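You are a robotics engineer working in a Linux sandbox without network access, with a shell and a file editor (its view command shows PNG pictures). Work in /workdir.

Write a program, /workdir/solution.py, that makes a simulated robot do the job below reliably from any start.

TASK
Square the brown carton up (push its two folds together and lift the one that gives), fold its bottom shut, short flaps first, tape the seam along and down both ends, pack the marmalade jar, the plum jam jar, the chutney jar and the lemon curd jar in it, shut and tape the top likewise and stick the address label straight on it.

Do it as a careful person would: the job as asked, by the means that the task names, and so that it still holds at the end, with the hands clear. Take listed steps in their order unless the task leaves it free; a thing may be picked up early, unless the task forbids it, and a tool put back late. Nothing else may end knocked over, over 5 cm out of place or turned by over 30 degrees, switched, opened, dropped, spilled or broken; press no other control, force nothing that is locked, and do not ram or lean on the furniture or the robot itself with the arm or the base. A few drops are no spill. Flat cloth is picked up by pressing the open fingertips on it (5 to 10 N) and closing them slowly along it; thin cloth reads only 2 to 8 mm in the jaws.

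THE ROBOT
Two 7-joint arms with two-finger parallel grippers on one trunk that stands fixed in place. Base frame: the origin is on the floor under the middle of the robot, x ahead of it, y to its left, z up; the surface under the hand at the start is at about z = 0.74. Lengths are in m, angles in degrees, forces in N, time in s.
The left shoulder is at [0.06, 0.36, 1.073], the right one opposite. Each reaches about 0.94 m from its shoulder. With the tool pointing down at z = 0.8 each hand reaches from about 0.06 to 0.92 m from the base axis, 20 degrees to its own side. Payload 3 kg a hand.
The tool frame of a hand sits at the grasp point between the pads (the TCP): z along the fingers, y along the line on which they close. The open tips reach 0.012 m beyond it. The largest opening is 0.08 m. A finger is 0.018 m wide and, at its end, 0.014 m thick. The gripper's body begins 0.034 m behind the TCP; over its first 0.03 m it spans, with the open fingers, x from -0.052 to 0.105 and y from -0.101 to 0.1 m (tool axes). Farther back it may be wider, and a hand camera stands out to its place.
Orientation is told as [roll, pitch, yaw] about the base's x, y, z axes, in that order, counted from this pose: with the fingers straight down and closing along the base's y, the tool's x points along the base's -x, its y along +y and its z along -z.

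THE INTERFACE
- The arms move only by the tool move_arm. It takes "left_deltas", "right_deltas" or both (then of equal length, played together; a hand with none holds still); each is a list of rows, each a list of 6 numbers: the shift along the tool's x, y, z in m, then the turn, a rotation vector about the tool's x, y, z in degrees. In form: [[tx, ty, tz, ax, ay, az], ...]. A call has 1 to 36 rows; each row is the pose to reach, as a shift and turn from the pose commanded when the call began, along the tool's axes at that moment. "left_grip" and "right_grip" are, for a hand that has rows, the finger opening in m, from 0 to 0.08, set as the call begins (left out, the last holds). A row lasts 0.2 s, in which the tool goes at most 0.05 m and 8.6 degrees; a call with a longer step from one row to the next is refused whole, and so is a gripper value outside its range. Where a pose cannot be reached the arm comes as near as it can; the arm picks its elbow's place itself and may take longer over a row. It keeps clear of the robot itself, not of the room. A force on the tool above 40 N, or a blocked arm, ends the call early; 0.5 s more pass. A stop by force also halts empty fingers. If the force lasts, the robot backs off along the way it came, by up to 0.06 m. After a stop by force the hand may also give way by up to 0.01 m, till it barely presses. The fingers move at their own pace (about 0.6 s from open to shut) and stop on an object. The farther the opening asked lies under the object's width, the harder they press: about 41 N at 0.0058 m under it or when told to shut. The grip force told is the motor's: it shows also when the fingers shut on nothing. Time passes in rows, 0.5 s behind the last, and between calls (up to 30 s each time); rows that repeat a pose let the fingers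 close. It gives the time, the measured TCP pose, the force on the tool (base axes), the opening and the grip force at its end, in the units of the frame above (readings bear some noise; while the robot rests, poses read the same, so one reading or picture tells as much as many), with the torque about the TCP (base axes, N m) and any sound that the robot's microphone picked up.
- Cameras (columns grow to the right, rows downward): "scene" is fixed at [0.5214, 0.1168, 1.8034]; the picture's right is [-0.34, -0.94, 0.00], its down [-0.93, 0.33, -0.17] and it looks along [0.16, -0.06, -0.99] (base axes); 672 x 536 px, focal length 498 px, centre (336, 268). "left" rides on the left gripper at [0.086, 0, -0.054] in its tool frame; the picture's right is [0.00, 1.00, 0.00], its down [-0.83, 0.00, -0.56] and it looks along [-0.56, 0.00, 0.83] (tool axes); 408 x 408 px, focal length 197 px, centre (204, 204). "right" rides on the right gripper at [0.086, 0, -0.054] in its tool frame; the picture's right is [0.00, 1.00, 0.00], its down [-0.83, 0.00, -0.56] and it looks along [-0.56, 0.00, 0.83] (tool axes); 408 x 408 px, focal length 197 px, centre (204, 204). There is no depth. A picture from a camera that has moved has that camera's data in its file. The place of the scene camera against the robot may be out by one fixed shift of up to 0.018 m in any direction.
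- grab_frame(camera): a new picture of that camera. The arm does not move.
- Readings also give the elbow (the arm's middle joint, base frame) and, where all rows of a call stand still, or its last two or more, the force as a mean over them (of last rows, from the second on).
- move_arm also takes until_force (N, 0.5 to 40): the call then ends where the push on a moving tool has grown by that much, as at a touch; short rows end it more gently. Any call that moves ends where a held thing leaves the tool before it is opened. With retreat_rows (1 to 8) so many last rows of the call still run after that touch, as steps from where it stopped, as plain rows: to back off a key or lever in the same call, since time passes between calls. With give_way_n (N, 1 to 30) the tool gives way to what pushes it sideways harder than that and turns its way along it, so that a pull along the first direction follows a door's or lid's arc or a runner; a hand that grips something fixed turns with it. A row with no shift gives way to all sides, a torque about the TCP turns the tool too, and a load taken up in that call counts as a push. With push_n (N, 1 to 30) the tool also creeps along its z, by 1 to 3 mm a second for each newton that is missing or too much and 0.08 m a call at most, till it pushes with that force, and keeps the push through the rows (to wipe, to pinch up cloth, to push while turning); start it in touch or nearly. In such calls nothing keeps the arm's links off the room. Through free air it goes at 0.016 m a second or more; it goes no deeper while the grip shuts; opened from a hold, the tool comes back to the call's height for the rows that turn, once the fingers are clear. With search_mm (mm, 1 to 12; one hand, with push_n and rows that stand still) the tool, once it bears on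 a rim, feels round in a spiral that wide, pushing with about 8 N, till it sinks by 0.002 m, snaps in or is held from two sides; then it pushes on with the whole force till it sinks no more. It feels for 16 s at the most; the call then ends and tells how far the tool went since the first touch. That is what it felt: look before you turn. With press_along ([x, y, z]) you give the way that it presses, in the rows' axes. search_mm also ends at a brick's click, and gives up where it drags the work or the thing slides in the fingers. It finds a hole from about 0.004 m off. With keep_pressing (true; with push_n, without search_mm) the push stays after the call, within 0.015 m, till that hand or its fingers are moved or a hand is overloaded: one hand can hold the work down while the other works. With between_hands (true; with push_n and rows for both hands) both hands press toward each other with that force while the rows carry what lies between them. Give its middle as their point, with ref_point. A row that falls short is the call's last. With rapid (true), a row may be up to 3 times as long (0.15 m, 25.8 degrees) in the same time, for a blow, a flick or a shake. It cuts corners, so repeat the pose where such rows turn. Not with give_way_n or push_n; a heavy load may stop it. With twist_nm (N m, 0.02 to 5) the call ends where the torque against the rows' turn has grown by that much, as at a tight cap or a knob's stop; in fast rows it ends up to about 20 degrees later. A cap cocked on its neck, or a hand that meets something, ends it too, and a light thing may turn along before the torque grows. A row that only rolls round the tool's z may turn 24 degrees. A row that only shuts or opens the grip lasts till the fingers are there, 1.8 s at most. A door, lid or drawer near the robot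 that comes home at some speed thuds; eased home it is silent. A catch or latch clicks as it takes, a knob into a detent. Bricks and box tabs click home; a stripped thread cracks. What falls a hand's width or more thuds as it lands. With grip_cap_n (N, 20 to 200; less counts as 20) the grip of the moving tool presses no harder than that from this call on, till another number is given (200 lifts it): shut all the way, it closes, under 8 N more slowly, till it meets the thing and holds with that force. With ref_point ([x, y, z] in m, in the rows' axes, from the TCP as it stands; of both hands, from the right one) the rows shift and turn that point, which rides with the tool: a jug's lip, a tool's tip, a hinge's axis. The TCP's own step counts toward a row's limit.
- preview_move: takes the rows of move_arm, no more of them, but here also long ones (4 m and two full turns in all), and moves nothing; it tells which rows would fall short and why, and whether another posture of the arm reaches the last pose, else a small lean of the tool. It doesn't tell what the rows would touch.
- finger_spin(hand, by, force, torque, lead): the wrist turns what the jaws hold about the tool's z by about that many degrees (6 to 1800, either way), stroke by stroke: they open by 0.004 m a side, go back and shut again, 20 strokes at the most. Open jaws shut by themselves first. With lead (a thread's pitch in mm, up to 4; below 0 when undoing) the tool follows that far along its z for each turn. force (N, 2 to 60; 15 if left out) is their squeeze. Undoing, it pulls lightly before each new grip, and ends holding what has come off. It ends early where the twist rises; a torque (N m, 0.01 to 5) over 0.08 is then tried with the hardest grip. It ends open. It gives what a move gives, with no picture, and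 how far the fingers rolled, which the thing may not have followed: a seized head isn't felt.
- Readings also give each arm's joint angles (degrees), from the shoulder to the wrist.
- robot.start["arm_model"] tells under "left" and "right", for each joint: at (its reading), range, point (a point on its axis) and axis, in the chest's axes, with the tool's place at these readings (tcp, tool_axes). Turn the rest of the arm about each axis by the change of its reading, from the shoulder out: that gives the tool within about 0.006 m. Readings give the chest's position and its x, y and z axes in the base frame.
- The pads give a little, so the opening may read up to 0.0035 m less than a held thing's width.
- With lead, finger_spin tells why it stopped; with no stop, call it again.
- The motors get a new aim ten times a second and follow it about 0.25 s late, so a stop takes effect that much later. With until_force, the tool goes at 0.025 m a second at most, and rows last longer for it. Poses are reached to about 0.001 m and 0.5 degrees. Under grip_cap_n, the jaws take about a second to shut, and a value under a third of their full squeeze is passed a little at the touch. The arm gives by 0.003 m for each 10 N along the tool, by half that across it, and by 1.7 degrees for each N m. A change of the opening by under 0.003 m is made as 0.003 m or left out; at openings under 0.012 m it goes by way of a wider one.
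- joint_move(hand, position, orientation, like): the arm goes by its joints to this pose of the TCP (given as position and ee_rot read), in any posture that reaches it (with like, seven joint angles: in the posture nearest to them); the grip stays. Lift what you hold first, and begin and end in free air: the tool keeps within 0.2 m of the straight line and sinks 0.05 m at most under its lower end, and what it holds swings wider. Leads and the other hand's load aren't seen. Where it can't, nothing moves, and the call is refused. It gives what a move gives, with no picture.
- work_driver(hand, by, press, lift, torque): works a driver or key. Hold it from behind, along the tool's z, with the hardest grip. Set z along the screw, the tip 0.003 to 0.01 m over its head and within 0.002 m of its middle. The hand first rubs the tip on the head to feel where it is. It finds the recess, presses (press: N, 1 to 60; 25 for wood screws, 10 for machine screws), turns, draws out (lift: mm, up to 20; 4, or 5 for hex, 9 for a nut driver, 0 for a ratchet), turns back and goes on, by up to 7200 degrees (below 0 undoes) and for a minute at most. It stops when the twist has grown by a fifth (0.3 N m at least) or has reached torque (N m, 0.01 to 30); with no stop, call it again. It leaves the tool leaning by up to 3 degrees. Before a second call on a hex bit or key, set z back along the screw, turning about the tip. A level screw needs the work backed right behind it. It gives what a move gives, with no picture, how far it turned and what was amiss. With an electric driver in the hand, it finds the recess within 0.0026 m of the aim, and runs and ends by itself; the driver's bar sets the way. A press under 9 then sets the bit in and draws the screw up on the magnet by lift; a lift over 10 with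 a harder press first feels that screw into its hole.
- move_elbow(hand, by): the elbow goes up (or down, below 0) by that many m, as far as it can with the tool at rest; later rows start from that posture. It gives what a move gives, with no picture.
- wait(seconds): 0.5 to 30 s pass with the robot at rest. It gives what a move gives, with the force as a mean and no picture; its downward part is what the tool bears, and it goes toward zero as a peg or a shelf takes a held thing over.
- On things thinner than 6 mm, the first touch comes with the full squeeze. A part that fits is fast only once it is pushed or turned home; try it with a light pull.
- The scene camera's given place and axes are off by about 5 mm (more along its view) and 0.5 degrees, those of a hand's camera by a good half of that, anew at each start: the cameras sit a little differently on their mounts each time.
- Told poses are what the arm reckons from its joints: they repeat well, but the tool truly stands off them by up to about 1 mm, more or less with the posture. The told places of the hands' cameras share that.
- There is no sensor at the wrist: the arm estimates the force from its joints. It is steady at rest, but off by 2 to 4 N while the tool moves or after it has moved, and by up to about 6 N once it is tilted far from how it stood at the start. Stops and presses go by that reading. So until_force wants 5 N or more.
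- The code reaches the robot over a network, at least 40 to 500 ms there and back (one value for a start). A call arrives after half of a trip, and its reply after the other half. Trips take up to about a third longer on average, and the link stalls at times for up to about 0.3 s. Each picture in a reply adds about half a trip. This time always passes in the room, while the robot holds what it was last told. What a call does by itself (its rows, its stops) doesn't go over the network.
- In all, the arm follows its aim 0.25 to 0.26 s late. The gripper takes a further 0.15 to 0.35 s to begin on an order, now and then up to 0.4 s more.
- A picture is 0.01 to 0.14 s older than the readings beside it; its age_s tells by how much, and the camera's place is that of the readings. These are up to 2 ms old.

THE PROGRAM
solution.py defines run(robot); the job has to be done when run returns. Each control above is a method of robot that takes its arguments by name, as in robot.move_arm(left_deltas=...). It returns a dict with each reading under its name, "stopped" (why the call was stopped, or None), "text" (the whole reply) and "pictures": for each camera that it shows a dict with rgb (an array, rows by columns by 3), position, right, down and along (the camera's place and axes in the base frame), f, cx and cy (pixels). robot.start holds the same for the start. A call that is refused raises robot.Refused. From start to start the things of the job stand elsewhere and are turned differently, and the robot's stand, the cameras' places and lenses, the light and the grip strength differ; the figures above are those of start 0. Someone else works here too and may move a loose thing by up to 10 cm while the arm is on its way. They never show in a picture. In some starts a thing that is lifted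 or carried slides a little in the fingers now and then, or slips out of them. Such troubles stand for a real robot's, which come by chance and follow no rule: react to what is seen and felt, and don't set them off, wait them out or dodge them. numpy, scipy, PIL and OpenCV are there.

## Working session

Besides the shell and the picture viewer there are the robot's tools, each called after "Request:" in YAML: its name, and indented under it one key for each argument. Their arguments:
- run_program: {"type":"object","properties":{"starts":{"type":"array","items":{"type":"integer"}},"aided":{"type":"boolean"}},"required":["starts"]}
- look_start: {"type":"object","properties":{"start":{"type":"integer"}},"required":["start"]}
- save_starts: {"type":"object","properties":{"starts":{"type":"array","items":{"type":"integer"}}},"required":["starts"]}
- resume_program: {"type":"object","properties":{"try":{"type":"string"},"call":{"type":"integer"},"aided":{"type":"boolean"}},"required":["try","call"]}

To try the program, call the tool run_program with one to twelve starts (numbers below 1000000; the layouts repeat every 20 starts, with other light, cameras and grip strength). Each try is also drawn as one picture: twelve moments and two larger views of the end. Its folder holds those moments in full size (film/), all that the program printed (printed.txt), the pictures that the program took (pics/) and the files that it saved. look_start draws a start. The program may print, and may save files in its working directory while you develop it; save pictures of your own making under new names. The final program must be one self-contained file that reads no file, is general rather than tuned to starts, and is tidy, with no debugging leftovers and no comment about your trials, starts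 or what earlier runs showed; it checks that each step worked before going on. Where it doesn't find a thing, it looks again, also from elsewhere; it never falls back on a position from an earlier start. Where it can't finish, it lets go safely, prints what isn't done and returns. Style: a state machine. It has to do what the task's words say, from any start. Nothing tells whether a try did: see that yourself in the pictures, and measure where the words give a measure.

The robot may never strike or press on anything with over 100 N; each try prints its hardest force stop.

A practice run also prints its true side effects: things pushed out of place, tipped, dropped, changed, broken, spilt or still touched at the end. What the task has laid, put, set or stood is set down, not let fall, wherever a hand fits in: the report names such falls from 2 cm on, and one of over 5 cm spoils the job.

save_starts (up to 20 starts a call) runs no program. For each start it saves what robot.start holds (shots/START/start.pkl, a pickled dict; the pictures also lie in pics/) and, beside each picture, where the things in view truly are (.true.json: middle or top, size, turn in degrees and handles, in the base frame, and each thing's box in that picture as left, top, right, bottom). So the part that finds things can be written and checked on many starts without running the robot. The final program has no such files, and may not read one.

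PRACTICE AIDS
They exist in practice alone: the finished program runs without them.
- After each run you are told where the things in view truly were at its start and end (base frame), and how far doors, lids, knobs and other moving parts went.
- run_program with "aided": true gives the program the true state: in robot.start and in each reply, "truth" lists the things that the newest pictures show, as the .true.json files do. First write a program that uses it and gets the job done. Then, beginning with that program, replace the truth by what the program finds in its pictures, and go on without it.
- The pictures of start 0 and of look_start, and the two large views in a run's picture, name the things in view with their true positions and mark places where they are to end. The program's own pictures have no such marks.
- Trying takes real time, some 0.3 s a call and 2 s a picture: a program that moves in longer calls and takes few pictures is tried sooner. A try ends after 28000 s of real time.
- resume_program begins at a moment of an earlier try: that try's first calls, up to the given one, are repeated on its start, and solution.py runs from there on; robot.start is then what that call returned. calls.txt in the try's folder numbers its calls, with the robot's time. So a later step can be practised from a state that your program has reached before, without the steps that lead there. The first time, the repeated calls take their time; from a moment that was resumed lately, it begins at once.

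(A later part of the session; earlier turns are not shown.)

```bash
cd /workdir && cat src/a_base.py src/b_pic.py src/c_match.py
```

```text
"""Erect a flat carton, tape its bottom, pack four jars, tape its top and label it.

Lengths are in metres and angles in degrees, in the robot's base frame. A carton's own
axes are u (along its long walls, from the robot's left to its right) and w (away from
the robot). Everything is located with the two hand cameras.
"""
import math
from contextlib import suppress
from dataclasses import dataclass, replace
from functools import cached_property
from itertools import groupby

import cv2
import numpy as np
from scipy.optimize import linear_sum_assignment
from scipy.spatial.transform import Rotation

TABLE = 0.74
HANDS, SIDES = ('left', 'right'), (-1, 1)
OPEN = .08


class Setback(Exception):
    """A step did not come out as planned."""


class OutOfReach(Setback):
    """An arm fell short of its pose."""


# ---------------------------------------------------------------- geometry

def vec(*values):
    return np.array(values, float)


UP = vec(0, 0, 1)
DOWNWARD = np.diag([-1., 1., -1.])


def sind(a):
    return math.sin(math.radians(a))


def cosd(a):
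    return math.cos(math.radians(a))


def wrap(a, period=360):
    return (a + period / 2) % period - period / 2


def sweep(start, end, step=10):
    """Angles from start to end, a step apart at the most."""
    return np.linspace(start, end, math.ceil(abs(end - start) / step) + 1)


def unit(v):
    return v / np.linalg.norm(v)


def heading(yaw):
    return vec(cosd(yaw), sind(yaw), 0)


def turn(axis, angle):
    return Rotation.from_rotvec(unit(axis) * angle, degrees=True).as_matrix()


def angle_between(a, b):
    return math.degrees(Rotation.from_matrix(a.T @ b).magnitude())


def between(a, b, share):
    return a @ Rotation.from_rotvec(Rotation.from_matrix(a.T @ b).as_rotvec() * share).as_matrix()


def down(yaw=0.):
    """Tool axes with the fingers straight down and the camera looking towards yaw."""
    return turn(UP, yaw) @ DOWNWARD


def tool_axes(z, x):
    """Tool axes with the fingers along z and the camera on the side x."""
    z = unit(z)
    x = unit(x - z * (x @ z))
    return np.column_stack([x, np.cross(z, x), z])


def leaning(toward, angle, camera):
    """Tool axes with the fingers pointing down and, by angle, toward a level direction."""
    return tool_axes(toward * sind(angle) - UP * cosd(angle), camera)


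def tip_at(point, axes, tip=(0, 0, 0)):
    """The tool pose that brings a point given in tool axes to a place."""
    return point - axes @ vec(*tip), axes


def moved(pose, shift):
    return pose[0] + shift, pose[1]


def above(pose, height):
    return moved(pose, UP * height)


def raised(poses, height):
    return [above(pose, height) for pose in poses]


def backed(pose, distance):
    """The pose drawn back along the fingers."""
    return moved(pose, -distance * pose[1][:, 2])


@dataclass(frozen=True)
class Place:
    """A position and heading on the table."""
    x: float = 0.
    y: float = 0.
    yaw: float = 0.

    @property
    def u(self):
        return heading(self.yaw)

    @property
    def w(self):
        return heading(self.yaw + 90)

    def at(self, u=0., w=0., z=TABLE):
        return vec(self.x, self.y, z) + u * self.u + w * self.w

    def toward(self, other, share):
        return Place(self.x + (other.x - self.x) * share, self.y + (other.y - self.y) * share,
                     self.yaw + (other.yaw - self.yaw) * share)

    def distance(self, other):
        return math.hypot(self.x - other.x, self.y - other.y)

    def shifted(self, u=0., w=0., yaw=0.):
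        return Place(*self.at(u, w)[:2], self.yaw + yaw)


# ---------------------------------------------------------------- pictures

WOOD = vec(205, 155, 85)
PAD_OUTLINE = np.array([(-4.5, -23.5), (-8.5, -20.5), (-20.5, 3.5), (-8.5, 24.5), (7.5, 24.5), (12.5, 14.5),
                        (11.5, 7.5), (17.5, -.5), (17.5, -12.5), (13.5, -22.5)])
PAD_SEEN_AT = vec(.044, .0385, .0937)
DIRECTIONS = 12
SHARP, BROAD = 1, 2.5
COLOURS = ('red', 'tray', 'tape', 'white', 'black', 'lid')


def ramp(value, low, high):
    return np.clip((value - low) / (high - low), 0, 1)


def blur(image, sigma):
    return cv2.GaussianBlur(image, (0, 0), sigma)


def grid(xs, ys, z=0.):
    """Points of a level grid, one row for each y."""
    x, y = np.meshgrid(xs, ys)
    return np.dstack([x, y, np.full(x.shape, z)])


def peak(scores):
    """Column and row of the best score, to a fraction of a cell."""
    row, col = np.unravel_index(np.argmax(scores), scores.shape)

    def fine(line, i):
        if not 0 < i < len(line) - 1:
            return i
        return i + (line[i + 1] - line[i - 1]) / (2 * (2 * line[i] - line[i - 1] - line[i + 1]) + 1e-9)
    return vec(fine(scores[row], col), fine(scores[:, col], row))


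def mount_error(shot):
    """How far a hand camera sits off its told place, from where it sees its open finger pads."""
    light = np.asarray(shot['rgb'], np.float32).max(2)
    pad = np.zeros((71, 71), np.uint8)
    cv2.fillPoly(pad, [np.int32((PAD_OUTLINE + 35) * 16)], 255, cv2.LINE_AA, 4)
    pad = np.float32(pad) / 255
    rim = blur(pad, 3) - pad
    seen = []
    for image in (light, light[:, ::-1]):
        window = image[228:342, 54:168]
        dark, bright = np.percentile(window, (3, 50))
        scores = cv2.matchTemplate(np.float32(ramp(window, dark, (dark + bright) / 2)), rim, cv2.TM_CCORR)
        seen.append(peak(scores) + (54 + 35.5, 228 + 35.5))
    (left, left_row), (right, right_row) = seen
    right = light.shape[1] - right
    depth = 2 * PAD_SEEN_AT[0] * shot['f'] / (right - left)
    middle = vec((left + right) / 2 - shot['cx'], (left_row + right_row) / 2 - shot['cy'], shot['f'])
    error = PAD_SEEN_AT * (0, 1, 1) - middle * depth / shot['f']
    return error if np.linalg.norm(error) < .011 else np.zeros(3)


def even_exposure(rgb):
    """The picture as bright as it takes to give wood and card their usual shade."""
    tints = np.log((rgb + 3) / WOOD)
    wooden = np.ptp(tints, axis=2) < .15
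    return np.float32(rgb * (WOOD[1] / np.percentile(rgb[wooden, 1], 60) if wooden.mean() > .05 else 1))


def calibration(shot, tool):
    """A hand camera's mount error and colour gains, from an open hand's view over the table."""
    mount = mount_error(shot)
    picture = Picture(shot, tool, OPEN, mount, 1)
    table = grid(np.arange(.56, .75, .01), np.arange(-.6, .5, .01), TABLE)
    colours = picture.sample(np.float32(shot['rgb']), table)[picture.sample(picture.clear, table) > .9]
    return mount, WOOD / np.median(colours, 0)


class Picture:
    """One frame of a hand camera with its corrected place and colours."""

    def __init__(self, shot, tool, gap, mount, gains):
        self.rgb = even_exposure(np.float32(shot['rgb']) * gains)
        self.axes = np.array([shot['right'], shot['down'], shot['along']], float)
        self.eye = vec(*shot['position']) + mount @ self.axes
        self.focal = shot['f']
        self.centre = vec(shot['cx'], shot['cy']) - .5
        self.clear = self.free_view(tool, gap)

    def project(self, points, shifts=np.zeros(3)):
        """Columns and rows at which points show."""
        local, offset = np.float32((points - self.eye) @ self.axes.T), np.float32(shifts @ self.axes.T)
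        scale = np.float32(self.focal) / np.maximum(local[..., 2] + offset[..., 2], np.float32(1e-3))
        return [(local[..., i] + offset[..., i]) * scale + np.float32(self.centre[i]) for i in (0, 1)]

    def free_view(self, tool, gap):
        """1 where the hand does not hide the view."""
        clear = np.ones(self.rgb.shape[:2], np.uint8)
        parts = [[(x, y, z) for x in (-.01, .024) for y in (-.1, .1) for z in (-.034, -.05)]]
        for side in (-1, 1):
            parts.append([(x * half, side * (gap / 2 + y), z) for x in (-1, 1)
                          for half, z, ys in ((.011, .014, (-.002, .012)), (.015, -.036, (0, .036))) for y in ys])
        for part in parts:
            corners = np.column_stack(self.project(tool[0] + np.array(part) @ tool[1].T))
            cv2.fillConvexPoly(clear, cv2.convexHull(np.int32(corners)), 0)
        clear[[0, -1]] = clear[:, [0, -1]] = 0
        return np.float32(cv2.erode(clear, np.ones((5, 5))))

    def sample(self, image, points):
        """Values of an image at a grid of points in space."""
        return cv2.remap(image, *(np.clip(p, -9, 999) for p in self.project(points)), cv2.INTER_LINEAR)

    @cached_property
    def colours(self):
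        """For each kind of surface, how much each pixel looks like it (0 to 1)."""
        red, green, blue = np.moveaxis(blur(self.rgb, .6) + 3, 2, 0)
        warm, yellow = np.log(red / green), np.log(green / blue)
        pale = np.maximum(ramp(blue, 95, 135) * ramp(yellow, .55, .4), ramp(warm, .21, .14) * ramp(green, 170, 200))
        checks = cv2.morphologyEx(np.float32(pale), cv2.MORPH_CLOSE, cv2.getStructuringElement(cv2.MORPH_ELLIPSE, (9, 9)))
        kinds = {'red': ramp(warm, .75, 1.05) * ramp(yellow, .75, .5),
                 'tray': ramp(warm, .45, .65) * ramp(yellow, .45, .3),
                 'tape': ramp(warm + .5 * yellow, .78, .98) * ramp(yellow, .6, .8),
                 'white': ramp(warm, .25, .15) * ramp(yellow, .42, .28) * ramp(green, 110, 160),
                 'black': ramp(red, 125, 95) * ramp(warm, .3, .15),
                 'lid': checks}
        return {kind: np.float32(share * self.clear) for kind, share in kinds.items()}

    @cached_property
    def edges(self):
        """Thin maps of the sharp edges, one for each direction of the edge's normal."""
        sharp = blur(self.rgb, .9) - .8 * blur(self.rgb, 3)
        sharp *= 160 / (blur(self.rgb.mean(2), 4) + 30)[..., None]
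        dx, dy = cv2.Scharr(sharp, -1, 1, 0) / 32, cv2.Scharr(sharp, -1, 0, 1) / 32
        maps = []
        for k in range(DIRECTIONS):
            c, s = cosd(180 * k / DIRECTIONS), sind(180 * k / DIRECTIONS)
            across = np.linalg.norm(c * dx + s * dy, axis=2)
            along = np.linalg.norm(c * dy - s * dx, axis=2)
            beside = [cv2.warpAffine(across, vec(1, 0, d * c, 0, 1, d * s).reshape(2, 3), across.shape[::-1])
                      for d in (-1, 1)]
            strength = np.maximum(across - 2 * along - .4, 0) * (across >= np.maximum(*beside))
            maps.append(np.float32(strength / (strength + 1.5) * self.clear))
        return maps

    @cached_property
    def fields(self):
        """The edge and colour maps one under the other, spread narrowly and widely."""
        return {sigma: np.vstack([2.5 * sigma * (blur(m, sigma) - blur(m, 3 * sigma)) * self.clear for m in self.edges]
                                 + [blur(self.colours[kind], sigma) * self.clear for kind in COLOURS])
                for sigma in (SHARP, BROAD)}


# ---------------------------------------------------------------- matching shapes to pictures

EDGE = -1


class Shape:
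    """What a thing looks like, as weighted marks in its own frame: edges and coloured spots."""

    def __init__(self):
        self.marks = np.zeros((0, 8))
        self.panels = []

    def add(self, points, tangent, kind, weight):
        self.marks = np.vstack([self.marks, np.hstack([points, np.tile([*tangent, kind, weight], (len(points), 1))])])

    def line(self, start, end, weight=1., spacing=.008):
        count = math.ceil(np.linalg.norm(end - start) / spacing)
        points = start + np.outer((np.arange(count) + .5) / count, end - start)
        self.add(points, end - start, EDGE, weight)
        return points

    def border(self, start, end, colour, inward, edge=1.):
        """An edge with a colour on its inward side and not on the other."""
        points = self.line(start, end, edge)
        for side in (1, -1):
            self.add(points + side * inward, UP, COLOURS.index(colour), side)

    def patch(self, corners, z, colour, edge=.5, margin=.004):
        """A level patch of one colour with its corners anticlockwise."""
        corners = np.array([(x, y, z) for x, y in corners])
        for start, end in zip(corners, np.roll(corners, -1, 0)):
            self.border(start, end, colour, margin * unit(np.cross(UP, end - start)), edge)
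        return self

    def panel(self, corner, along, across):
        """A sheet of card that shows its rim and hides what is behind it."""
        first = len(self.marks)
        for start, run in ((corner, along), (corner + across, along), (corner, across), (corner + along, across)):
            self.line(start, start + run)
        into = np.linalg.inv([along, across, unit(np.cross(along, across))])
        self.panels.append((corner, into, slice(first, len(self.marks))))

    def seen_from(self, eye):
        """The marks that no panel hides. A panel seen edge-on shows one line only, so its rim counts for less."""
        marks, shown = self.marks.copy(), np.ones(len(self.marks), bool)
        for corner, into, rim in self.panels:
            start, end = (marks[:, :3] - corner) @ into, (eye - corner) @ into
            marks[rim, 7] *= np.interp(abs(end[2]), [.01, .04], [.4, 1])
            share = start[:, 2] / (start[:, 2] - end[2] + 1e-12)
            hit = (start + share[:, None] * (end - start))[:, :2]
            shown &= ~((share > .012) & (share < 1) & (abs(hit - .5) < .5).all(1))
        return marks[shown]


def oblong(u0, u1, w0, w1):
    return [(u0, w0), (u1, w0), (u1, w1), (u0, w1)]


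def circle(radius, u=0., w=0.):
    return [(u + radius * cosd(a), w + radius * sind(a)) for a in range(0, 360, 18)]


def agreement(pictures, shape, place, shifts=np.zeros((1, 3)), sigma=SHARP):
    """How well the pictures show the shape at a place, for each shift, and how much of it is in view."""
    axes, origin = turn(UP, place.yaw), place.at(z=0)
    total, in_view = 0., 0.
    for picture in pictures:
        marks = shape.seen_from((picture.eye - origin) @ axes)
        points = origin + marks[:, :3] @ axes.T
        run = np.subtract(picture.project(points + .05 * marks[:, 3:6] @ axes.T), picture.project(points))
        direction = np.round(np.arctan2(run[1], run[0]) / np.pi * DIRECTIONS + DIRECTIONS / 2) % DIRECTIONS
        layer = np.where(marks[:, 6] == EDGE, direction, DIRECTIONS + marks[:, 6])
        height, width = picture.clear.shape
        cols, rows = picture.project(points, shifts[:, None])
        values = cv2.remap(picture.fields[sigma], np.clip(cols, 0, width - 1),
                           np.clip(rows, 0, height - 1) + np.float32(layer * height), cv2.INTER_LINEAR)
        total = total + values @ np.float32(marks[:, 7])
        in_view += picture.sample(picture.clear, points[None])[0] @ np.maximum(marks[:, 7], 0)
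    return total, in_view


def candidates(pictures, shape, near, reach, swing, cell, sigma):
    """The best place at each heading within a reach and a swing, best first, with its score."""
    steps = np.arange(-round(reach / cell), round(reach / cell) + 1) * cell
    shifts = grid(steps, steps).reshape(-1, 3)
    pitch = math.degrees(1.5 * cell / np.linalg.norm(shape.marks[:, :2], axis=1).max())
    found = []
    for yaw in near.yaw + pitch * np.arange(-round(swing / pitch), round(swing / pitch) + 1):
        scores = agreement(pictures, shape, replace(near, yaw=yaw), shifts, sigma)[0]
        x, y, _ = shifts[np.argmax(scores)]
        found.append((scores.max(), Place(near.x + x, near.y + y, yaw)))
    return sorted(found, key=lambda pair: -pair[0])


def refine(pictures, shape, place, swing):
    for cell, sigma in ((.002, BROAD), (.001, SHARP), (.0004, SHARP)):
        score, place = candidates(pictures, shape, place, 3 * cell, swing * cell / .002, cell, sigma)[0]
    return score, place


def locate(pictures, shape, near, reach, swing):
    """The place that fits the pictures best, and the share of the shape that they confirm there."""
    rough = candidates(pictures, shape, near, reach, swing, .005, BROAD)[:4]
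    score, place = max((refine(pictures, shape, place, min(swing, 3)) for _, place in rough), key=lambda pair: pair[0])
    return place, score / max(agreement(pictures, shape, place)[1], 1)
```

```bash
cd /workdir && cat src/d_things.py src/e_arms.py
```

```text
# ---------------------------------------------------------------- the things of the job

LENGTH, WIDTH, CARD = .21, .15, .0033
WALL, FLAP, SHORT_HINGE = .0505, .076, .047
END, FLAT, TAPE_WIDTH = .1085, 2.3, .048
JAR_TOP, LABEL_HEIGHT = .798, .815
LID_TINT = {'marmalade': (85, 60), 'plum jam': (25, 0), 'chutney': (35, 28), 'lemon curd': (35, 130)}
LABEL_LENGTH, LABEL_WIDTH = .114, .076

GUN = (Shape().patch(circle(.037, .038, .009), .797, 'red').patch(circle(.054, .038, .009), .797, 'tape', margin=.006)
       .patch(oblong(-.153, -.035, -.028, -.005), .777, 'red'))
TRAY = Shape().patch(oblong(-.09, .09, -.09, .09), .752, 'tray', margin=.006)
LEAFLET = Shape().patch(oblong(0, .04, -.21, .21), .742, 'white', margin=.006)
JAR = Shape().patch(circle(.0235), JAR_TOP, 'lid')


def label_shape(height):
    corners = oblong(-LABEL_LENGTH / 2, LABEL_LENGTH / 2, -LABEL_WIDTH / 2, LABEL_WIDTH / 2)
    return Shape().patch(corners, height, 'white', edge=1, margin=.003)


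LABEL = label_shape(LABEL_HEIGHT)


@dataclass(frozen=True)
class Carton:
    """The carton as a tube with flaps. Lying, its working end points at the robot; standing, it points up.

    skew is the angle between neighbouring walls. flaps are the working end's near, far, left and right
    flaps, in degrees inward from straight. tape lists the halves of its seam that are taped (-1 is the
    left one, 1 the right one). sealed says that the other end is taped shut.
    """
    place: Place
    standing: bool = False
    sealed: bool = False
    skew: float = FLAT
    flaps: tuple = (0, 0, 0, 0)
    tape: tuple = ()

    @property
    def rim(self):
        """Height of the standing carton's upper hinges."""
        return TABLE + 2 * WALL + (.002 if self.sealed else FLAP)

    @property
    def top(self):
        return self.place.at(z=self.rim)

    def with_flap(self, index, angle):
        return replace(self, flaps=(*self.flaps[:index], angle, *self.flaps[index + 1:]))

    @cached_property
    def shape(self):
        u, w = vec(1, 0, 0), vec(0, 1, 0)
        if self.standing:
            deep, axis, middle = w, UP, UP * (self.rim - WALL)
        else:
            deep, axis, middle = UP, -w, UP * (TABLE + CARD + WIDTH / 2 * sind(self.skew))
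        long, short = u * LENGTH, (u * cosd(self.skew) + deep * sind(self.skew)) * WIDTH
        sides = ((long, -short, WALL), (-long, short, WALL), (-short, -long, SHORT_HINGE), (short, long, SHORT_HINGE))
        shape = Shape()
        for (run, offset, hinge), angle in zip(sides, self.flaps):
            outward = unit(np.cross(run, axis))
            start = middle + (offset - run) / 2 + outward * CARD / 2
            shape.panel(start - axis * hinge, run, 2 * hinge * axis)
            start, run = start + .003 * unit(run), run - .006 * unit(run)
            shape.panel(start + axis * hinge, run, FLAP * (axis * cosd(angle) - outward * sind(angle)))
            if not self.sealed:
                shape.panel(start - axis * hinge, run, -FLAP * axis)
        for side in self.tape:
            for outward in (-w, w):
                corner = vec(side * END, 0, self.rim + CARD) + outward * TAPE_WIDTH / 2
                for end in (corner * (0, 1, 1), corner - UP * .055):
                    shape.border(corner, end, 'tape', -.006 * outward)
        return shape


def table_edge(pictures):
    """How far ahead the table begins."""
    xs = np.arange(.15, .7, .002)
    points = grid(xs, np.arange(-.4, .2, .01), TABLE)
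    warmth = np.median([picture.sample(picture.rgb[..., 0] - picture.rgb[..., 2], points) for picture in pictures], (0, 1))
    return xs[np.argmax(warmth > .7 * (WOOD[0] - WOOD[2]))]


def evidence(pictures, carton, shifts=np.zeros((1, 3)), sigma=BROAD):
    """How much speaks for a carton, for each shift. Edges that should show and do not count against it."""
    score, in_view = agreement(pictures, carton.shape, carton.place, shifts, sigma)
    return score - .04 * in_view


def likeliest(pictures, cartons, play, sigma):
    """The one of some cartons that fits best, if each may lie off its place by some play."""
    shifts = grid(*[play * vec(0, -1, 1)] * 2).reshape(-1, 3)
    scores = np.array([evidence(pictures, carton, shifts, sigma) for carton in cartons])
    best, shift = np.unravel_index(np.argmax(scores), scores.shape)
    place = cartons[best].place
    return replace(cartons[best], place=Place(*(place.at() + shifts[shift])[:2], place.yaw))


def fit_carton(pictures, carton, reach, swing):
    """The carton's place, skew and flaps as the pictures show them, sought from a guess."""
    carton = replace(carton, place=candidates(pictures, carton.shape, carton.place, reach, swing, .005, BROAD)[0][1])
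    for spread, play, sigma in ((1, .005, BROAD), (.2, .001, SHARP)):
        if not carton.sealed:
            skews = np.unique(np.clip(carton.skew + spread * np.arange(-40, 41, 4), FLAT, 94))
            carton = likeliest(pictures, [replace(carton, skew=skew) for skew in skews], play, sigma)
        for index, most in enumerate((90, 90, 105, 105) if carton.standing and not carton.tape else ()):
            angles = np.unique(np.clip(carton.flaps[index] + spread * np.arange(-180, 181, 5), -95, most))
            carton = likeliest(pictures, [carton.with_flap(index, angle) for angle in angles], 0, sigma)
        carton = replace(carton, place=refine(pictures, carton.shape, carton.place, 3)[1])
    return carton


def recognise(pictures, guesses, reach, swing):
    """The carton that fits best, sought from each guess, and the share of it that the pictures confirm."""
    carton = likeliest(pictures, [fit_carton(pictures, guess, reach, swing) for guess in guesses], 0, SHARP)
    score, in_view = agreement(pictures, carton.shape, carton.place)
    return carton, score[0] / max(in_view, 1)


def taped(picture, carton, side):
    """Whether tape runs from the middle of the seam to one end of the carton and down its wall."""
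    line = [(u, .002) for u in np.arange(-.01, .1, .003)] + [(END, z) for z in np.arange(-.006, -.05, -.003)]
    points = np.array([[carton.place.at(side * u, w, carton.rim + z) for u, z in line] for w in (-.015, .015, -.035, .035)])
    shades = np.log(picture.sample(blur(picture.rgb, .8), points) + 3)
    bare = np.linalg.norm(shades[:2] - shades[2:], axis=2) < .1
    return all(np.convolve(row, np.ones(4)).max() < 4 for row in bare)


def band(picture, colour, points, across, width):
    """How far to the side of some points a band of one colour runs, and how distinct it is."""
    offsets = np.arange(-.07, .07, .001)
    shares = picture.sample(picture.colours[colour], np.array(points)[:, None] + offsets[:, None] * across)
    profile = np.sort(shares, 0)[-3:].mean(0)
    margin = np.ones(6) / -12
    scores = np.correlate(profile, np.hstack([margin, np.ones(round(width / .001)) * .001 / width, margin]), 'same')
    return offsets[np.argmax(scores)], scores.max()


def find_jars(pictures, near, reach, count, taboo):
    """The places of the likeliest jars around a place and outside some blocks, each with its quality."""
    steps = np.arange(-reach, reach, .004)
    shifts = grid(steps, steps).reshape(-1, 3)
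    scores = agreement(pictures, JAR, replace(near, yaw=0), shifts, BROAD)[0]
    for block in taboo:
        scores[block.distance(near.at() + shifts) < .015] = -np.inf
    jars = []
    for _ in range(count):
        best = shifts[np.argmax(scores)]
        jars.append(locate(pictures, JAR, Place(near.x + best[0], near.y + best[1]), .005, 0))
        scores[np.linalg.norm(shifts - best, axis=1) < .044] = -np.inf
    return jars


def name_jars(picture, places, names):
    """The place of each named jar, told by the colour of its lid."""
    def tint(place):
        steps = np.linspace(-.013, .013, 14)
        lid = picture.sample(picture.rgb, grid(place.x + steps, place.y + steps, JAR_TOP)).reshape(-1, 3)
        return -np.diff(lid[lid.sum(1) <= np.percentile(lid.sum(1), 40)].mean(0))
    unlike = [[np.linalg.norm(tint(place) - LID_TINT[name]) for place in places] for name in names]
    return {names[row]: places[col] for row, col in zip(*linear_sum_assignment(unlike))}


# ---------------------------------------------------------------- the two arms

SHOULDER = {'left': vec(.06, .36, 1.073), 'right': vec(.06, -.36, 1.073)}
PARKED = {'left': (vec(.45, .15, 1.1), down()), 'right': (vec(.48, -.55, 1.1), down())}
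WRIST_MIDDLE = {'left': -60, 'right': 40}
EASY_POSTURE = [10, -5, 5, 125, 0, 60, 15]
EASY_REACH, LEAST_REACH = .77, {'left': .38, 'right': .3}


def wrist_from_shoulder(hand, pose):
    return backed(pose, .21)[0] - SHOULDER[hand]


def overreach(hand, pose):
    """By how much a pose lies farther off than the arm goes with ease."""
    return max(0, np.linalg.norm(wrist_from_shoulder(hand, pose)) - EASY_REACH)


def facing(hand, axes):
    """The yaw of a tool, counted within the turn that this hand's wrist has."""
    _, _, z, w = Rotation.from_matrix(axes @ DOWNWARD).as_quat()
    return WRIST_MIDDLE[hand] + wrap(2 * math.degrees(math.atan2(z, w)) - WRIST_MIDDLE[hand])


class Arms:
    """Moves the hands through poses given in the base frame. A pose is (position, axes)."""

    def __init__(self, robot):
        self.robot = robot
        self.reading = robot.start
        self.aim = {hand: self.pose(hand) for hand in HANDS}

    def pose(self, hand):
        axes = Rotation.from_euler('xyz', self.reading[hand + '_ee_rot'], degrees=True).as_matrix() @ DOWNWARD
        return vec(*self.reading[hand + '_position']), axes

    def gap(self, hand):
        return self.reading[hand + '_finger_gap']

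    def accept(self, *hands):
        """Go on from where the hands have come to."""
        for hand in hands:
            self.aim[hand] = self.pose(hand)

    def divide(self, paths, step, twist):
        """Cuts the paths into rows, so that the hands pass their n-th poses together."""
        rows = {hand: [] for hand in paths}
        last = {hand: self.aim[hand] for hand in paths}
        for leg in range(max(map(len, paths.values()))):
            goal = {hand: path[min(leg, len(path) - 1)] for hand, path in paths.items()}
            count = math.ceil(max(max(np.linalg.norm(goal[hand][0] - last[hand][0]) / step,
                                      angle_between(last[hand][1], goal[hand][1]) / twist, .1) for hand in paths))
            for hand in paths:
                (start, axes), (end, final) = last[hand], goal[hand]
                rows[hand] += [(start + (end - start) * share, between(axes, final, share))
                               for share in np.arange(1, count + 1) / count]
            last = goal
        return rows

    def move(self, paths, grips=None, step=.045, twist=8, **options):
        """Follows the paths. Returns True if a touch that was asked for ended the move."""
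        rows = self.divide(paths, step, twist)
        grips = {hand + '_grip': float(gap) for hand, gap in (grips or {}).items() if gap is not None}
        for first in range(0, len(next(iter(rows.values()))), 36):
            batch = {hand: poses[first:first + 36] for hand, poses in rows.items()}
            deltas = {hand + '_deltas': [self.delta(hand, pose) for pose in poses] for hand, poses in batch.items()}
            self.reading = self.robot.move_arm(**deltas, **grips, **options)
            grips = {}
            if self.reading['stopped']:
                self.accept(*HANDS)
                if 'until_force' in options:
                    return True
                raise Setback(self.reading['stopped'])
            for hand, poses in batch.items():
                self.aim[hand] = poses[-1]
                if 'push_n' in options:
                    self.accept(hand)
                elif any(key.startswith(hand + ' hand out of reach') for key in self.reading):
                    self.accept(hand)
                    (place, axes), (wanted, final) = self.aim[hand], poses[-1]
                    if np.linalg.norm(place - wanted) > .005 or angle_between(axes, final) > 3:
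                        raise OutOfReach(f'the {hand} hand cannot reach {np.round(wanted, 2)}')
        return False

    def delta(self, hand, pose):
        start, axes = self.aim[hand]
        return [*(axes.T @ (pose[0] - start)).tolist(),
                *Rotation.from_matrix(axes.T @ pose[1]).as_rotvec(degrees=True).tolist()]

    def go(self, hand, *poses, grip=None, **options):
        return self.move({hand: poses}, {hand: grip}, **options)

    def both(self, *pairs, grip=None, **options):
        self.move(dict(zip(HANDS, zip(*pairs))), dict.fromkeys(HANDS, grip), **options)

    def travel(self, left=None, right=None, grips=(None, None)):
        """Goes through free air, as far as each arm reaches and turning its wrist the way round that it can."""
        paths = {}
        for hand, goal in zip(HANDS, (left, right)):
            if goal is not None:
                inward = -unit(wrist_from_shoulder(hand, goal) * (1, 1, 0))
                start, goal = self.aim[hand], moved(goal, overreach(hand, goal) * inward)
                yaws = [facing(hand, axes) for _, axes in (start, goal)]
                halfway = down(np.mean(yaws)) if np.ptp(yaws) > 120 else between(start[1], goal[1], .5)
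                paths[hand] = [((start[0] + goal[0]) / 2, halfway), goal]
        self.move(paths, {hand: gap for hand, gap in zip(HANDS, grips) if hand in paths})

    def winding(self, hand):
        """How far an arm is twisted about its upper arm or forearm."""
        return np.abs(self.reading[hand + '_joint angles'])[[2, 4]].max()

    def park(self, *hands):
        """Takes the hands aside and unwinds their arms."""
        with suppress(OutOfReach):
            self.travel(**{hand: PARKED[hand] for hand in hands})
        for hand in hands:
            if self.winding(hand) > 25 or np.linalg.norm(self.aim[hand][0] - PARKED[hand][0]) > .01:
                self.reading = self.robot.joint_move(hand=hand, position=PARKED[hand][0].tolist(),
                                                     orientation=[0, 0, 0], like=EASY_POSTURE)
                self.accept(hand)

    def grip(self, hand, gap, rows=4, **options):
        self.go(hand, *[self.aim[hand]] * rows, grip=gap, **options)
        return self.gap(hand)

    def press(self, hand, force, *poses, **options):
        """Bears down with a force, on the spot or along a path."""
        downward = (self.aim[hand][1].T @ -UP).tolist()
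        self.go(hand, *(poses or [self.aim[hand]] * 4), push_n=force, press_along=downward, **options)

    def let_up(self, hand, height):
        """Ends a press. The arm gave way under it, so its aim is read anew once it rests in the air."""
        self.go(hand, *[above(self.aim[hand], height)] * 4, step=.03)
        self.accept(hand)

    def touch(self, hand, direction, travel, step=.003):
        """Feels its way along a direction. Returns True at a touch."""
        return self.go(hand, moved(self.aim[hand], direction * travel), step=step, until_force=5)
```

```bash
cd /workdir && cat src/f_poses.py src/g_room.py
```

```text
# ---------------------------------------------------------------- where the hands go
# Functions for both hands give the left and the right hand's pose.

FRONT_TIP, BACK_PAD = (.009, 0, .012), (-.009, 0, .005)
GUN_HEIGHT, GUN_HANDLE, GUN_ROLLER = .769, vec(-.048, -.0165, 0), vec(.142, -.05, 0)
USUAL_DROOP = 25
STRADDLE = .06
SLOTS = [(.041, -.033), (.041, .033), (-.041, -.033), (-.041, .033)]


def end_views(place, height):
    """Both cameras looking down at the carton from beyond its ends."""
    place = replace(place, yaw=np.clip(place.yaw, -130, -70))
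    return [(place.at(side * .12, z=height), down(place.yaw + 90 + 90 * side)) for side in SIDES]


def beside_folds(carton, inward, left_height, right_height):
    """Shut fingers at the two folds of the flat or barely opened carton."""
    place, half = carton.place, (LENGTH + WIDTH * cosd(carton.skew)) / 2 - inward
    right_height += WIDTH * max(0, sind(carton.skew) - sind(8))
    return [tip_at(place.at(-half, z=TABLE + left_height), leaning(place.u, 5, place.u), FRONT_TIP),
            tip_at(place.at(half, z=TABLE + right_height), leaning(place.u, 4, place.u), BACK_PAD)]


def on_folds(place, skew, tilt, squeeze):
    """Shut fingers on the two folds of the lying carton, whose left fold is lifted by a tilt."""
    u, opened = place.u, min(1, skew / 60)
    base = LENGTH * (u * cosd(tilt) - UP * sind(tilt))
    span = base + WIDTH * (u * cosd(skew - tilt) + UP * sind(skew - tilt))
    left, along = place.at(-span @ u / 2, z=TABLE + .0045 - base[2]), unit(span)
    return [tip_at(left + along * (squeeze / 2 - .002 * opened) - UP * .001,
                   leaning(u, max(5, skew - tilt - 27), u), FRONT_TIP),
            tip_at(left + span - along * (squeeze / 2 - .003 * opened),
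                   leaning(u, max(4, math.degrees(math.asin(along[2]))), u), BACK_PAD)]


def tipping(carton, goal, angle):
    """The left hand pinching the upper flap of the lying carton and tipping it up by an angle."""
    share, bend = min(angle / 70, 1), np.interp(angle, [0, 28], [12, 0])
    place = carton.place.toward(goal, share)
    far, height = WALL + (CARD if carton.sealed else FLAP), WIDTH * sind(carton.skew) + .005
    lift = np.interp(angle, [0, 30, 70, 90], [.006, .02, .02, .003])
    pivot = place.at(WIDTH / 2 * cosd(carton.skew) - .05, far - (far + height / 2) * share, TABLE + lift)
    pinch = -place.w * (far + WALL + .06 * cosd(bend)) + UP * (height + .06 * sind(bend))
    pointing = heading(place.yaw + 90 - np.clip(carton.place.yaw + 136, 15, 40))
    return (pivot + turn(place.u, -angle) @ pinch,
            turn(place.u, -max(angle, 28)) @ tool_axes(pointing, np.cross(UP, pointing)))


def before_tipping(carton):
    """The left hand just short of the upper flap of the lying carton."""
    pinch = tipping(carton, carton.place, 0)
    return moved(pinch, -.055 * unit(pinch[1][:, 2] * (1, 1, 0)) + UP * .01)


def tumbling(place, angle, gap, lift=0.):
    """Shut fingertips on both end walls of the bottom-up carton, rolling it away by an angle."""
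    u, half_height, half_width = place.u, WALL + FLAP / 2, WIDTH / 2 + CARD / 2
    middle = place.at(z=TABLE + half_height * cosd(angle) + half_width * sind(angle) + lift)
    spot = middle + turn(u, -angle) @ (UP * (half_height - .02) - place.w * (half_width - .02))
    return [tip_at(spot + side * u * (END + gap), turn(u, 65 - angle) @ tool_axes(-side * u, UP), (0, 0, .012))
            for side in SIDES]


def behind_flap(hinge, outward, angle, face, radius, thickness):
    """The middle of a fingertip that holds a flap at an angle; the finger's face leans out by face."""
    def along(a):
        return UP * cosd(a) - outward * sind(a)
    if angle < -face:
        return hinge + FLAP * along(angle) - (FLAP - radius) * along(-face) + thickness * along(-face - 90)
    return hinge + radius * along(angle) + thickness * along(angle - 90)


def short_opening(angle):
    """The hands are shut under a short flap that hangs outward, where room is scarce, and open after that."""
    return OPEN if angle > -25 else 0


def folding_short(carton, angle, gap=0.):
    """The inner finger of each hand behind a short flap."""
    lean = np.interp(angle, [-40, 30, 130, 165], [13, 20, 20, 13])
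    radius = np.interp(angle, [0, 90, 120, 165], [.058, .042, .04, .028])
    poses = []
    for side in SIDES:
        outward = side * carton.place.u
        point = behind_flap(carton.top + outward * .104 - UP * .004, outward, angle, lean - 11, radius, .009)
        finger = (0, side * (.007 + short_opening(angle) / 2), .005)
        poses.append(tip_at(point + outward * gap, leaning(-outward, lean, -carton.place.w), finger))
    return poses


def folding_long(carton, angle, gap=0., right_shift=0.):
    """Shut fingers behind the long flaps, the left hand at the near one."""
    lean, radius = np.interp(angle, [-40, 30], [30, 42]), np.interp(angle, [0, 90], [.058, .048])
    poses = []
    for side, shift in zip(SIDES, (0, right_shift)):
        outward = side * carton.place.w
        point = behind_flap(carton.place.at(shift, side * WIDTH / 2, carton.rim), outward, angle, lean, radius, .011)
        poses.append(tip_at(point + outward * gap, leaning(-outward, lean, outward), (0, 0, .004)))
    return poses


def spreading(carton, long, angle):
    """Shut fingers inside the long or the short flaps, holding them at an angle."""
    across, half, drop, lean = (carton.place.w, .074, 0, 22) if long else (carton.place.u, .104, .004, 15)
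    return [tip_at(carton.top - UP * drop + outward * (half - .06 * sind(angle) - .012 * cosd(angle))
                   + UP * (.06 * cosd(angle) - .012 * sind(angle)), leaning(-outward, lean, outward), (0, 0, .004))
            for outward in (-across, across)]


def holding_short(carton, height):
    """The open right hand with one finger on each short flap."""
    return carton.place.at(0, .046, carton.rim + height), leaning(-carton.place.w, 17, carton.place.w)


def straddling(carton, height, w=0.):
    """The left hand at the left end with one finger on each long flap."""
    return tip_at(carton.place.at(-.078, w, carton.rim + .002 + height),
                  leaning(carton.place.u, 28, -carton.place.u), FRONT_TIP)


def straddling_near(carton, angle):
    """The straddling hand with its near finger behind the near flap."""
    return straddling(carton, .045 * cosd(angle) + .002 * sind(angle),
                      (STRADDLE - WIDTH) / 2 + .045 * sind(angle) - .002 * cosd(angle))


def gripping_gun(handle, gun_axes, droop):
    """The right hand on the gun, whose nose has sunk about the pads by a droop."""
    return handle, gun_axes @ turn(vec(0, 1, 0), -droop) @ DOWNWARD


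def gun_at_rest(place):
    return gripping_gun(place.at(*GUN_HANDLE[:2], GUN_HEIGHT), turn(UP, place.yaw), 0)


def taping(carton, u, z, pitch, droop):
    """The gun upright over the seam, with its roller's axis at u and z from the middle of the top."""
    nose = -carton.place.u * cosd(pitch) - UP * sind(pitch)
    axes = tool_axes(carton.place.w, nose)
    return gripping_gun(carton.place.at(u, 0, carton.rim + z) + axes @ (GUN_HANDLE - GUN_ROLLER), axes, droop)


def pinching(point, yaw, pitch=50):
    """Fingers pointing along a heading and downward, closing on something level."""
    return point, leaning(heading(yaw), pitch, heading(yaw + 90))


def label_spot(carton):
    return carton.place.shifted(w=.03)


def lowering_label(carton, height):
    """The left hand at a height over the top, with the hanging label's far end over its place."""
    back = np.interp(height, [.03, .05, .07, .084], [.102, .095, .084, .073])
    return pinching(label_spot(carton).at(.055 - back, z=carton.rim + .002 + height), carton.place.yaw)


def dabbing(carton, u, w, height):
    """The shut right hand at a height over a point of the label."""
    return label_spot(carton).at(u, w, carton.rim + .0155 + height), leaning(-carton.place.u, 10, carton.place.u)


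# ---------------------------------------------------------------- room to work in

HAND_HULL = np.array([(0, y, .012) for y in (-.02, .02)]
                     + [(x, y, z) for x in (-.02, .02) for y in np.linspace(-.1, .1, 9) for z in (-.036, -.11)]
                     + [(-.052, 0, -.045), (.075, 0, -.05), (.108, 0, -.05), (.108, 0, -.08)]
                     + [(x, y, -.21) for x in (-.05, .05) for y in (-.05, .05)])


@dataclass(frozen=True)
class Block:
    """Something to keep clear of: a box with rounded corners, which may slope away along its u."""
    place: Place
    half_u: float
    half_w: float
    top: float
    rounding: float = .02
    slope: float = 0.

    def distance(self, points):
        u, w, z = np.moveaxis((points - self.place.at()) @ turn(UP, self.place.yaw), -1, 0)
        beyond = abs(u - self.slope * z) - self.half_u, abs(w) - self.half_w
        return np.maximum(np.hypot(*np.maximum(np.add(beyond, self.rounding), 0)) - self.rounding, z + TABLE - self.top)


def outline(carton):
    """Points round the room that the carton takes up on the table."""
    if carton.standing:
        return np.array([carton.place.at(u, w) for u, w in circle(.15)])
    half_u, half_w, steps = (LENGTH + WIDTH * cosd(carton.skew)) / 2, WALL + FLAP, np.linspace(-1, 1, 17)
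    return np.array([carton.place.at(u * half_u, w * half_w) for u in steps for w in steps if 1 in (abs(u), abs(w))])


# What the hands do at each of the carton's sites, as pairs of poses, and where that is easiest.

def at_flat_site(carton):
    return [beside_folds(carton, -.008, .003, .009)]


def at_lying_site(carton):
    folds = [] if carton.sealed else [on_folds(carton.place, 120, 28, 0), on_folds(carton.place, 56, 1, -.04)]
    rolled = [tumbling(carton.place, 90, .02)] if carton.sealed else []
    return folds + rolled + [(before_tipping(carton), None)]


def at_bench(carton):
    flaps = -70 if carton.sealed else 0
    return ([fold(carton, angle, .025) for fold in (folding_short, folding_long) for angle in (flaps, 30)]
            + [(tipping(carton, carton.place, angle), None) for angle in (75, 90)]
            + [spreading(carton, long, -135) for long in (True, False) if carton.sealed] + at_tape_site(carton))


def at_tape_site(carton):
    return [(straddling(carton, 0), taping(carton, -.02, .014, 55, USUAL_DROOP)), ((carton.top, down()), None)]


def at_tumble_site(carton):
    return [tumbling(carton.place, 0, .02)]


def at_label_site(carton):
    return [(lowering_label(carton, .03), dabbing(carton, .04, 0, 0))]


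EASIEST = {at_flat_site: Place(.5, -.22, -100), at_lying_site: Place(.51, -.22, -113), at_bench: Place(.47, -.22, -119),
           at_tape_site: Place(.47, -.22, -114), at_tumble_site: Place(.48, -.22, -104),
           at_label_site: Place(.47, -.22, -114)}


@dataclass
class Room:
    """What stands round the carton."""
    edge: float
    leaflet: Place
    tray: Place
    label: Place
    gun: Place
    jars: dict

    @property
    def feeder(self):
        return Block(self.label.shifted(.015), .072, .06, LABEL_HEIGHT)

    @property
    def blocks(self):
        return [Block(self.leaflet.shifted(.1), .1, .215, 1.005, slope=.75), Block(self.tray, .09, .09, .752), self.feeder,
                Block(self.gun.shifted(.038, .009), .054, .054, .797, .054), Block(self.gun.shifted(.09, -.04), .066, .024, .797),
                Block(self.gun.shifted(-.085, -.017), .07, .02, .781),
                *(Block(jar, .024, .024, JAR_TOP, .024) for jar in self.jars.values())]

    def strain(self, carton, work, shifts=np.zeros((1, 3))):
        """How awkward some work is with the carton at its place, for each shift of it."""
        poses = [(hand, pose) for pair in work(carton) for hand, pose in zip(HANDS, pair) if pose is not None]
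        hulls = np.vstack([outline(carton)] + [point + HAND_HULL @ axes.T for _, (point, axes) in poses])
        clearance = np.min([block.distance(hulls + shifts[:, None]).min(1) for block in self.blocks], 0)
        reaches = np.array([np.linalg.norm(wrist_from_shoulder(hand, pose) + shifts, axis=1) for hand, pose in poses])
        cramped = vec(*(LEAST_REACH[hand] for hand, _ in poses))[:, None] - reaches
        x, y, _ = (carton.place.at() + shifts).T
        easiest = EASIEST[work]
        faults = ((.015 - clearance) / .004, (reaches.max(0) - .76) / .01, cramped.max(0) / .01,
                  (self.edge + .085 - x) / .01)
        return (sum(np.maximum(fault, 0) ** 2 for fault in faults)
                + ((x - easiest.x) / .04) ** 2 + ((y - easiest.y) / .07) ** 2 + ((carton.place.yaw - easiest.yaw) / 7) ** 2)

    def site(self, carton, work):
        """The place where a carton suits some work best."""
        easiest, found = EASIEST[work], []
        shifts = grid(np.arange(-.08, .2, .01), np.arange(-.14, .18, .01)).reshape(-1, 3)
        for yaw in easiest.yaw + np.arange(-32, 21, 4):
            strains = self.strain(replace(carton, place=replace(easiest, yaw=yaw)), work, shifts)
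            found.append((strains.min(), Place(*(easiest.at() + shifts[np.argmin(strains)])[:2], yaw)))
        return min(found, key=lambda pair: pair[0])[1]

    def better_site(self, carton, work):
        """The best place for some work, if it is worth shoving the carton there."""
        site = self.site(carton, work)
        return site if self.strain(carton, work) > self.strain(replace(carton, place=site), work) + 3 else None
```

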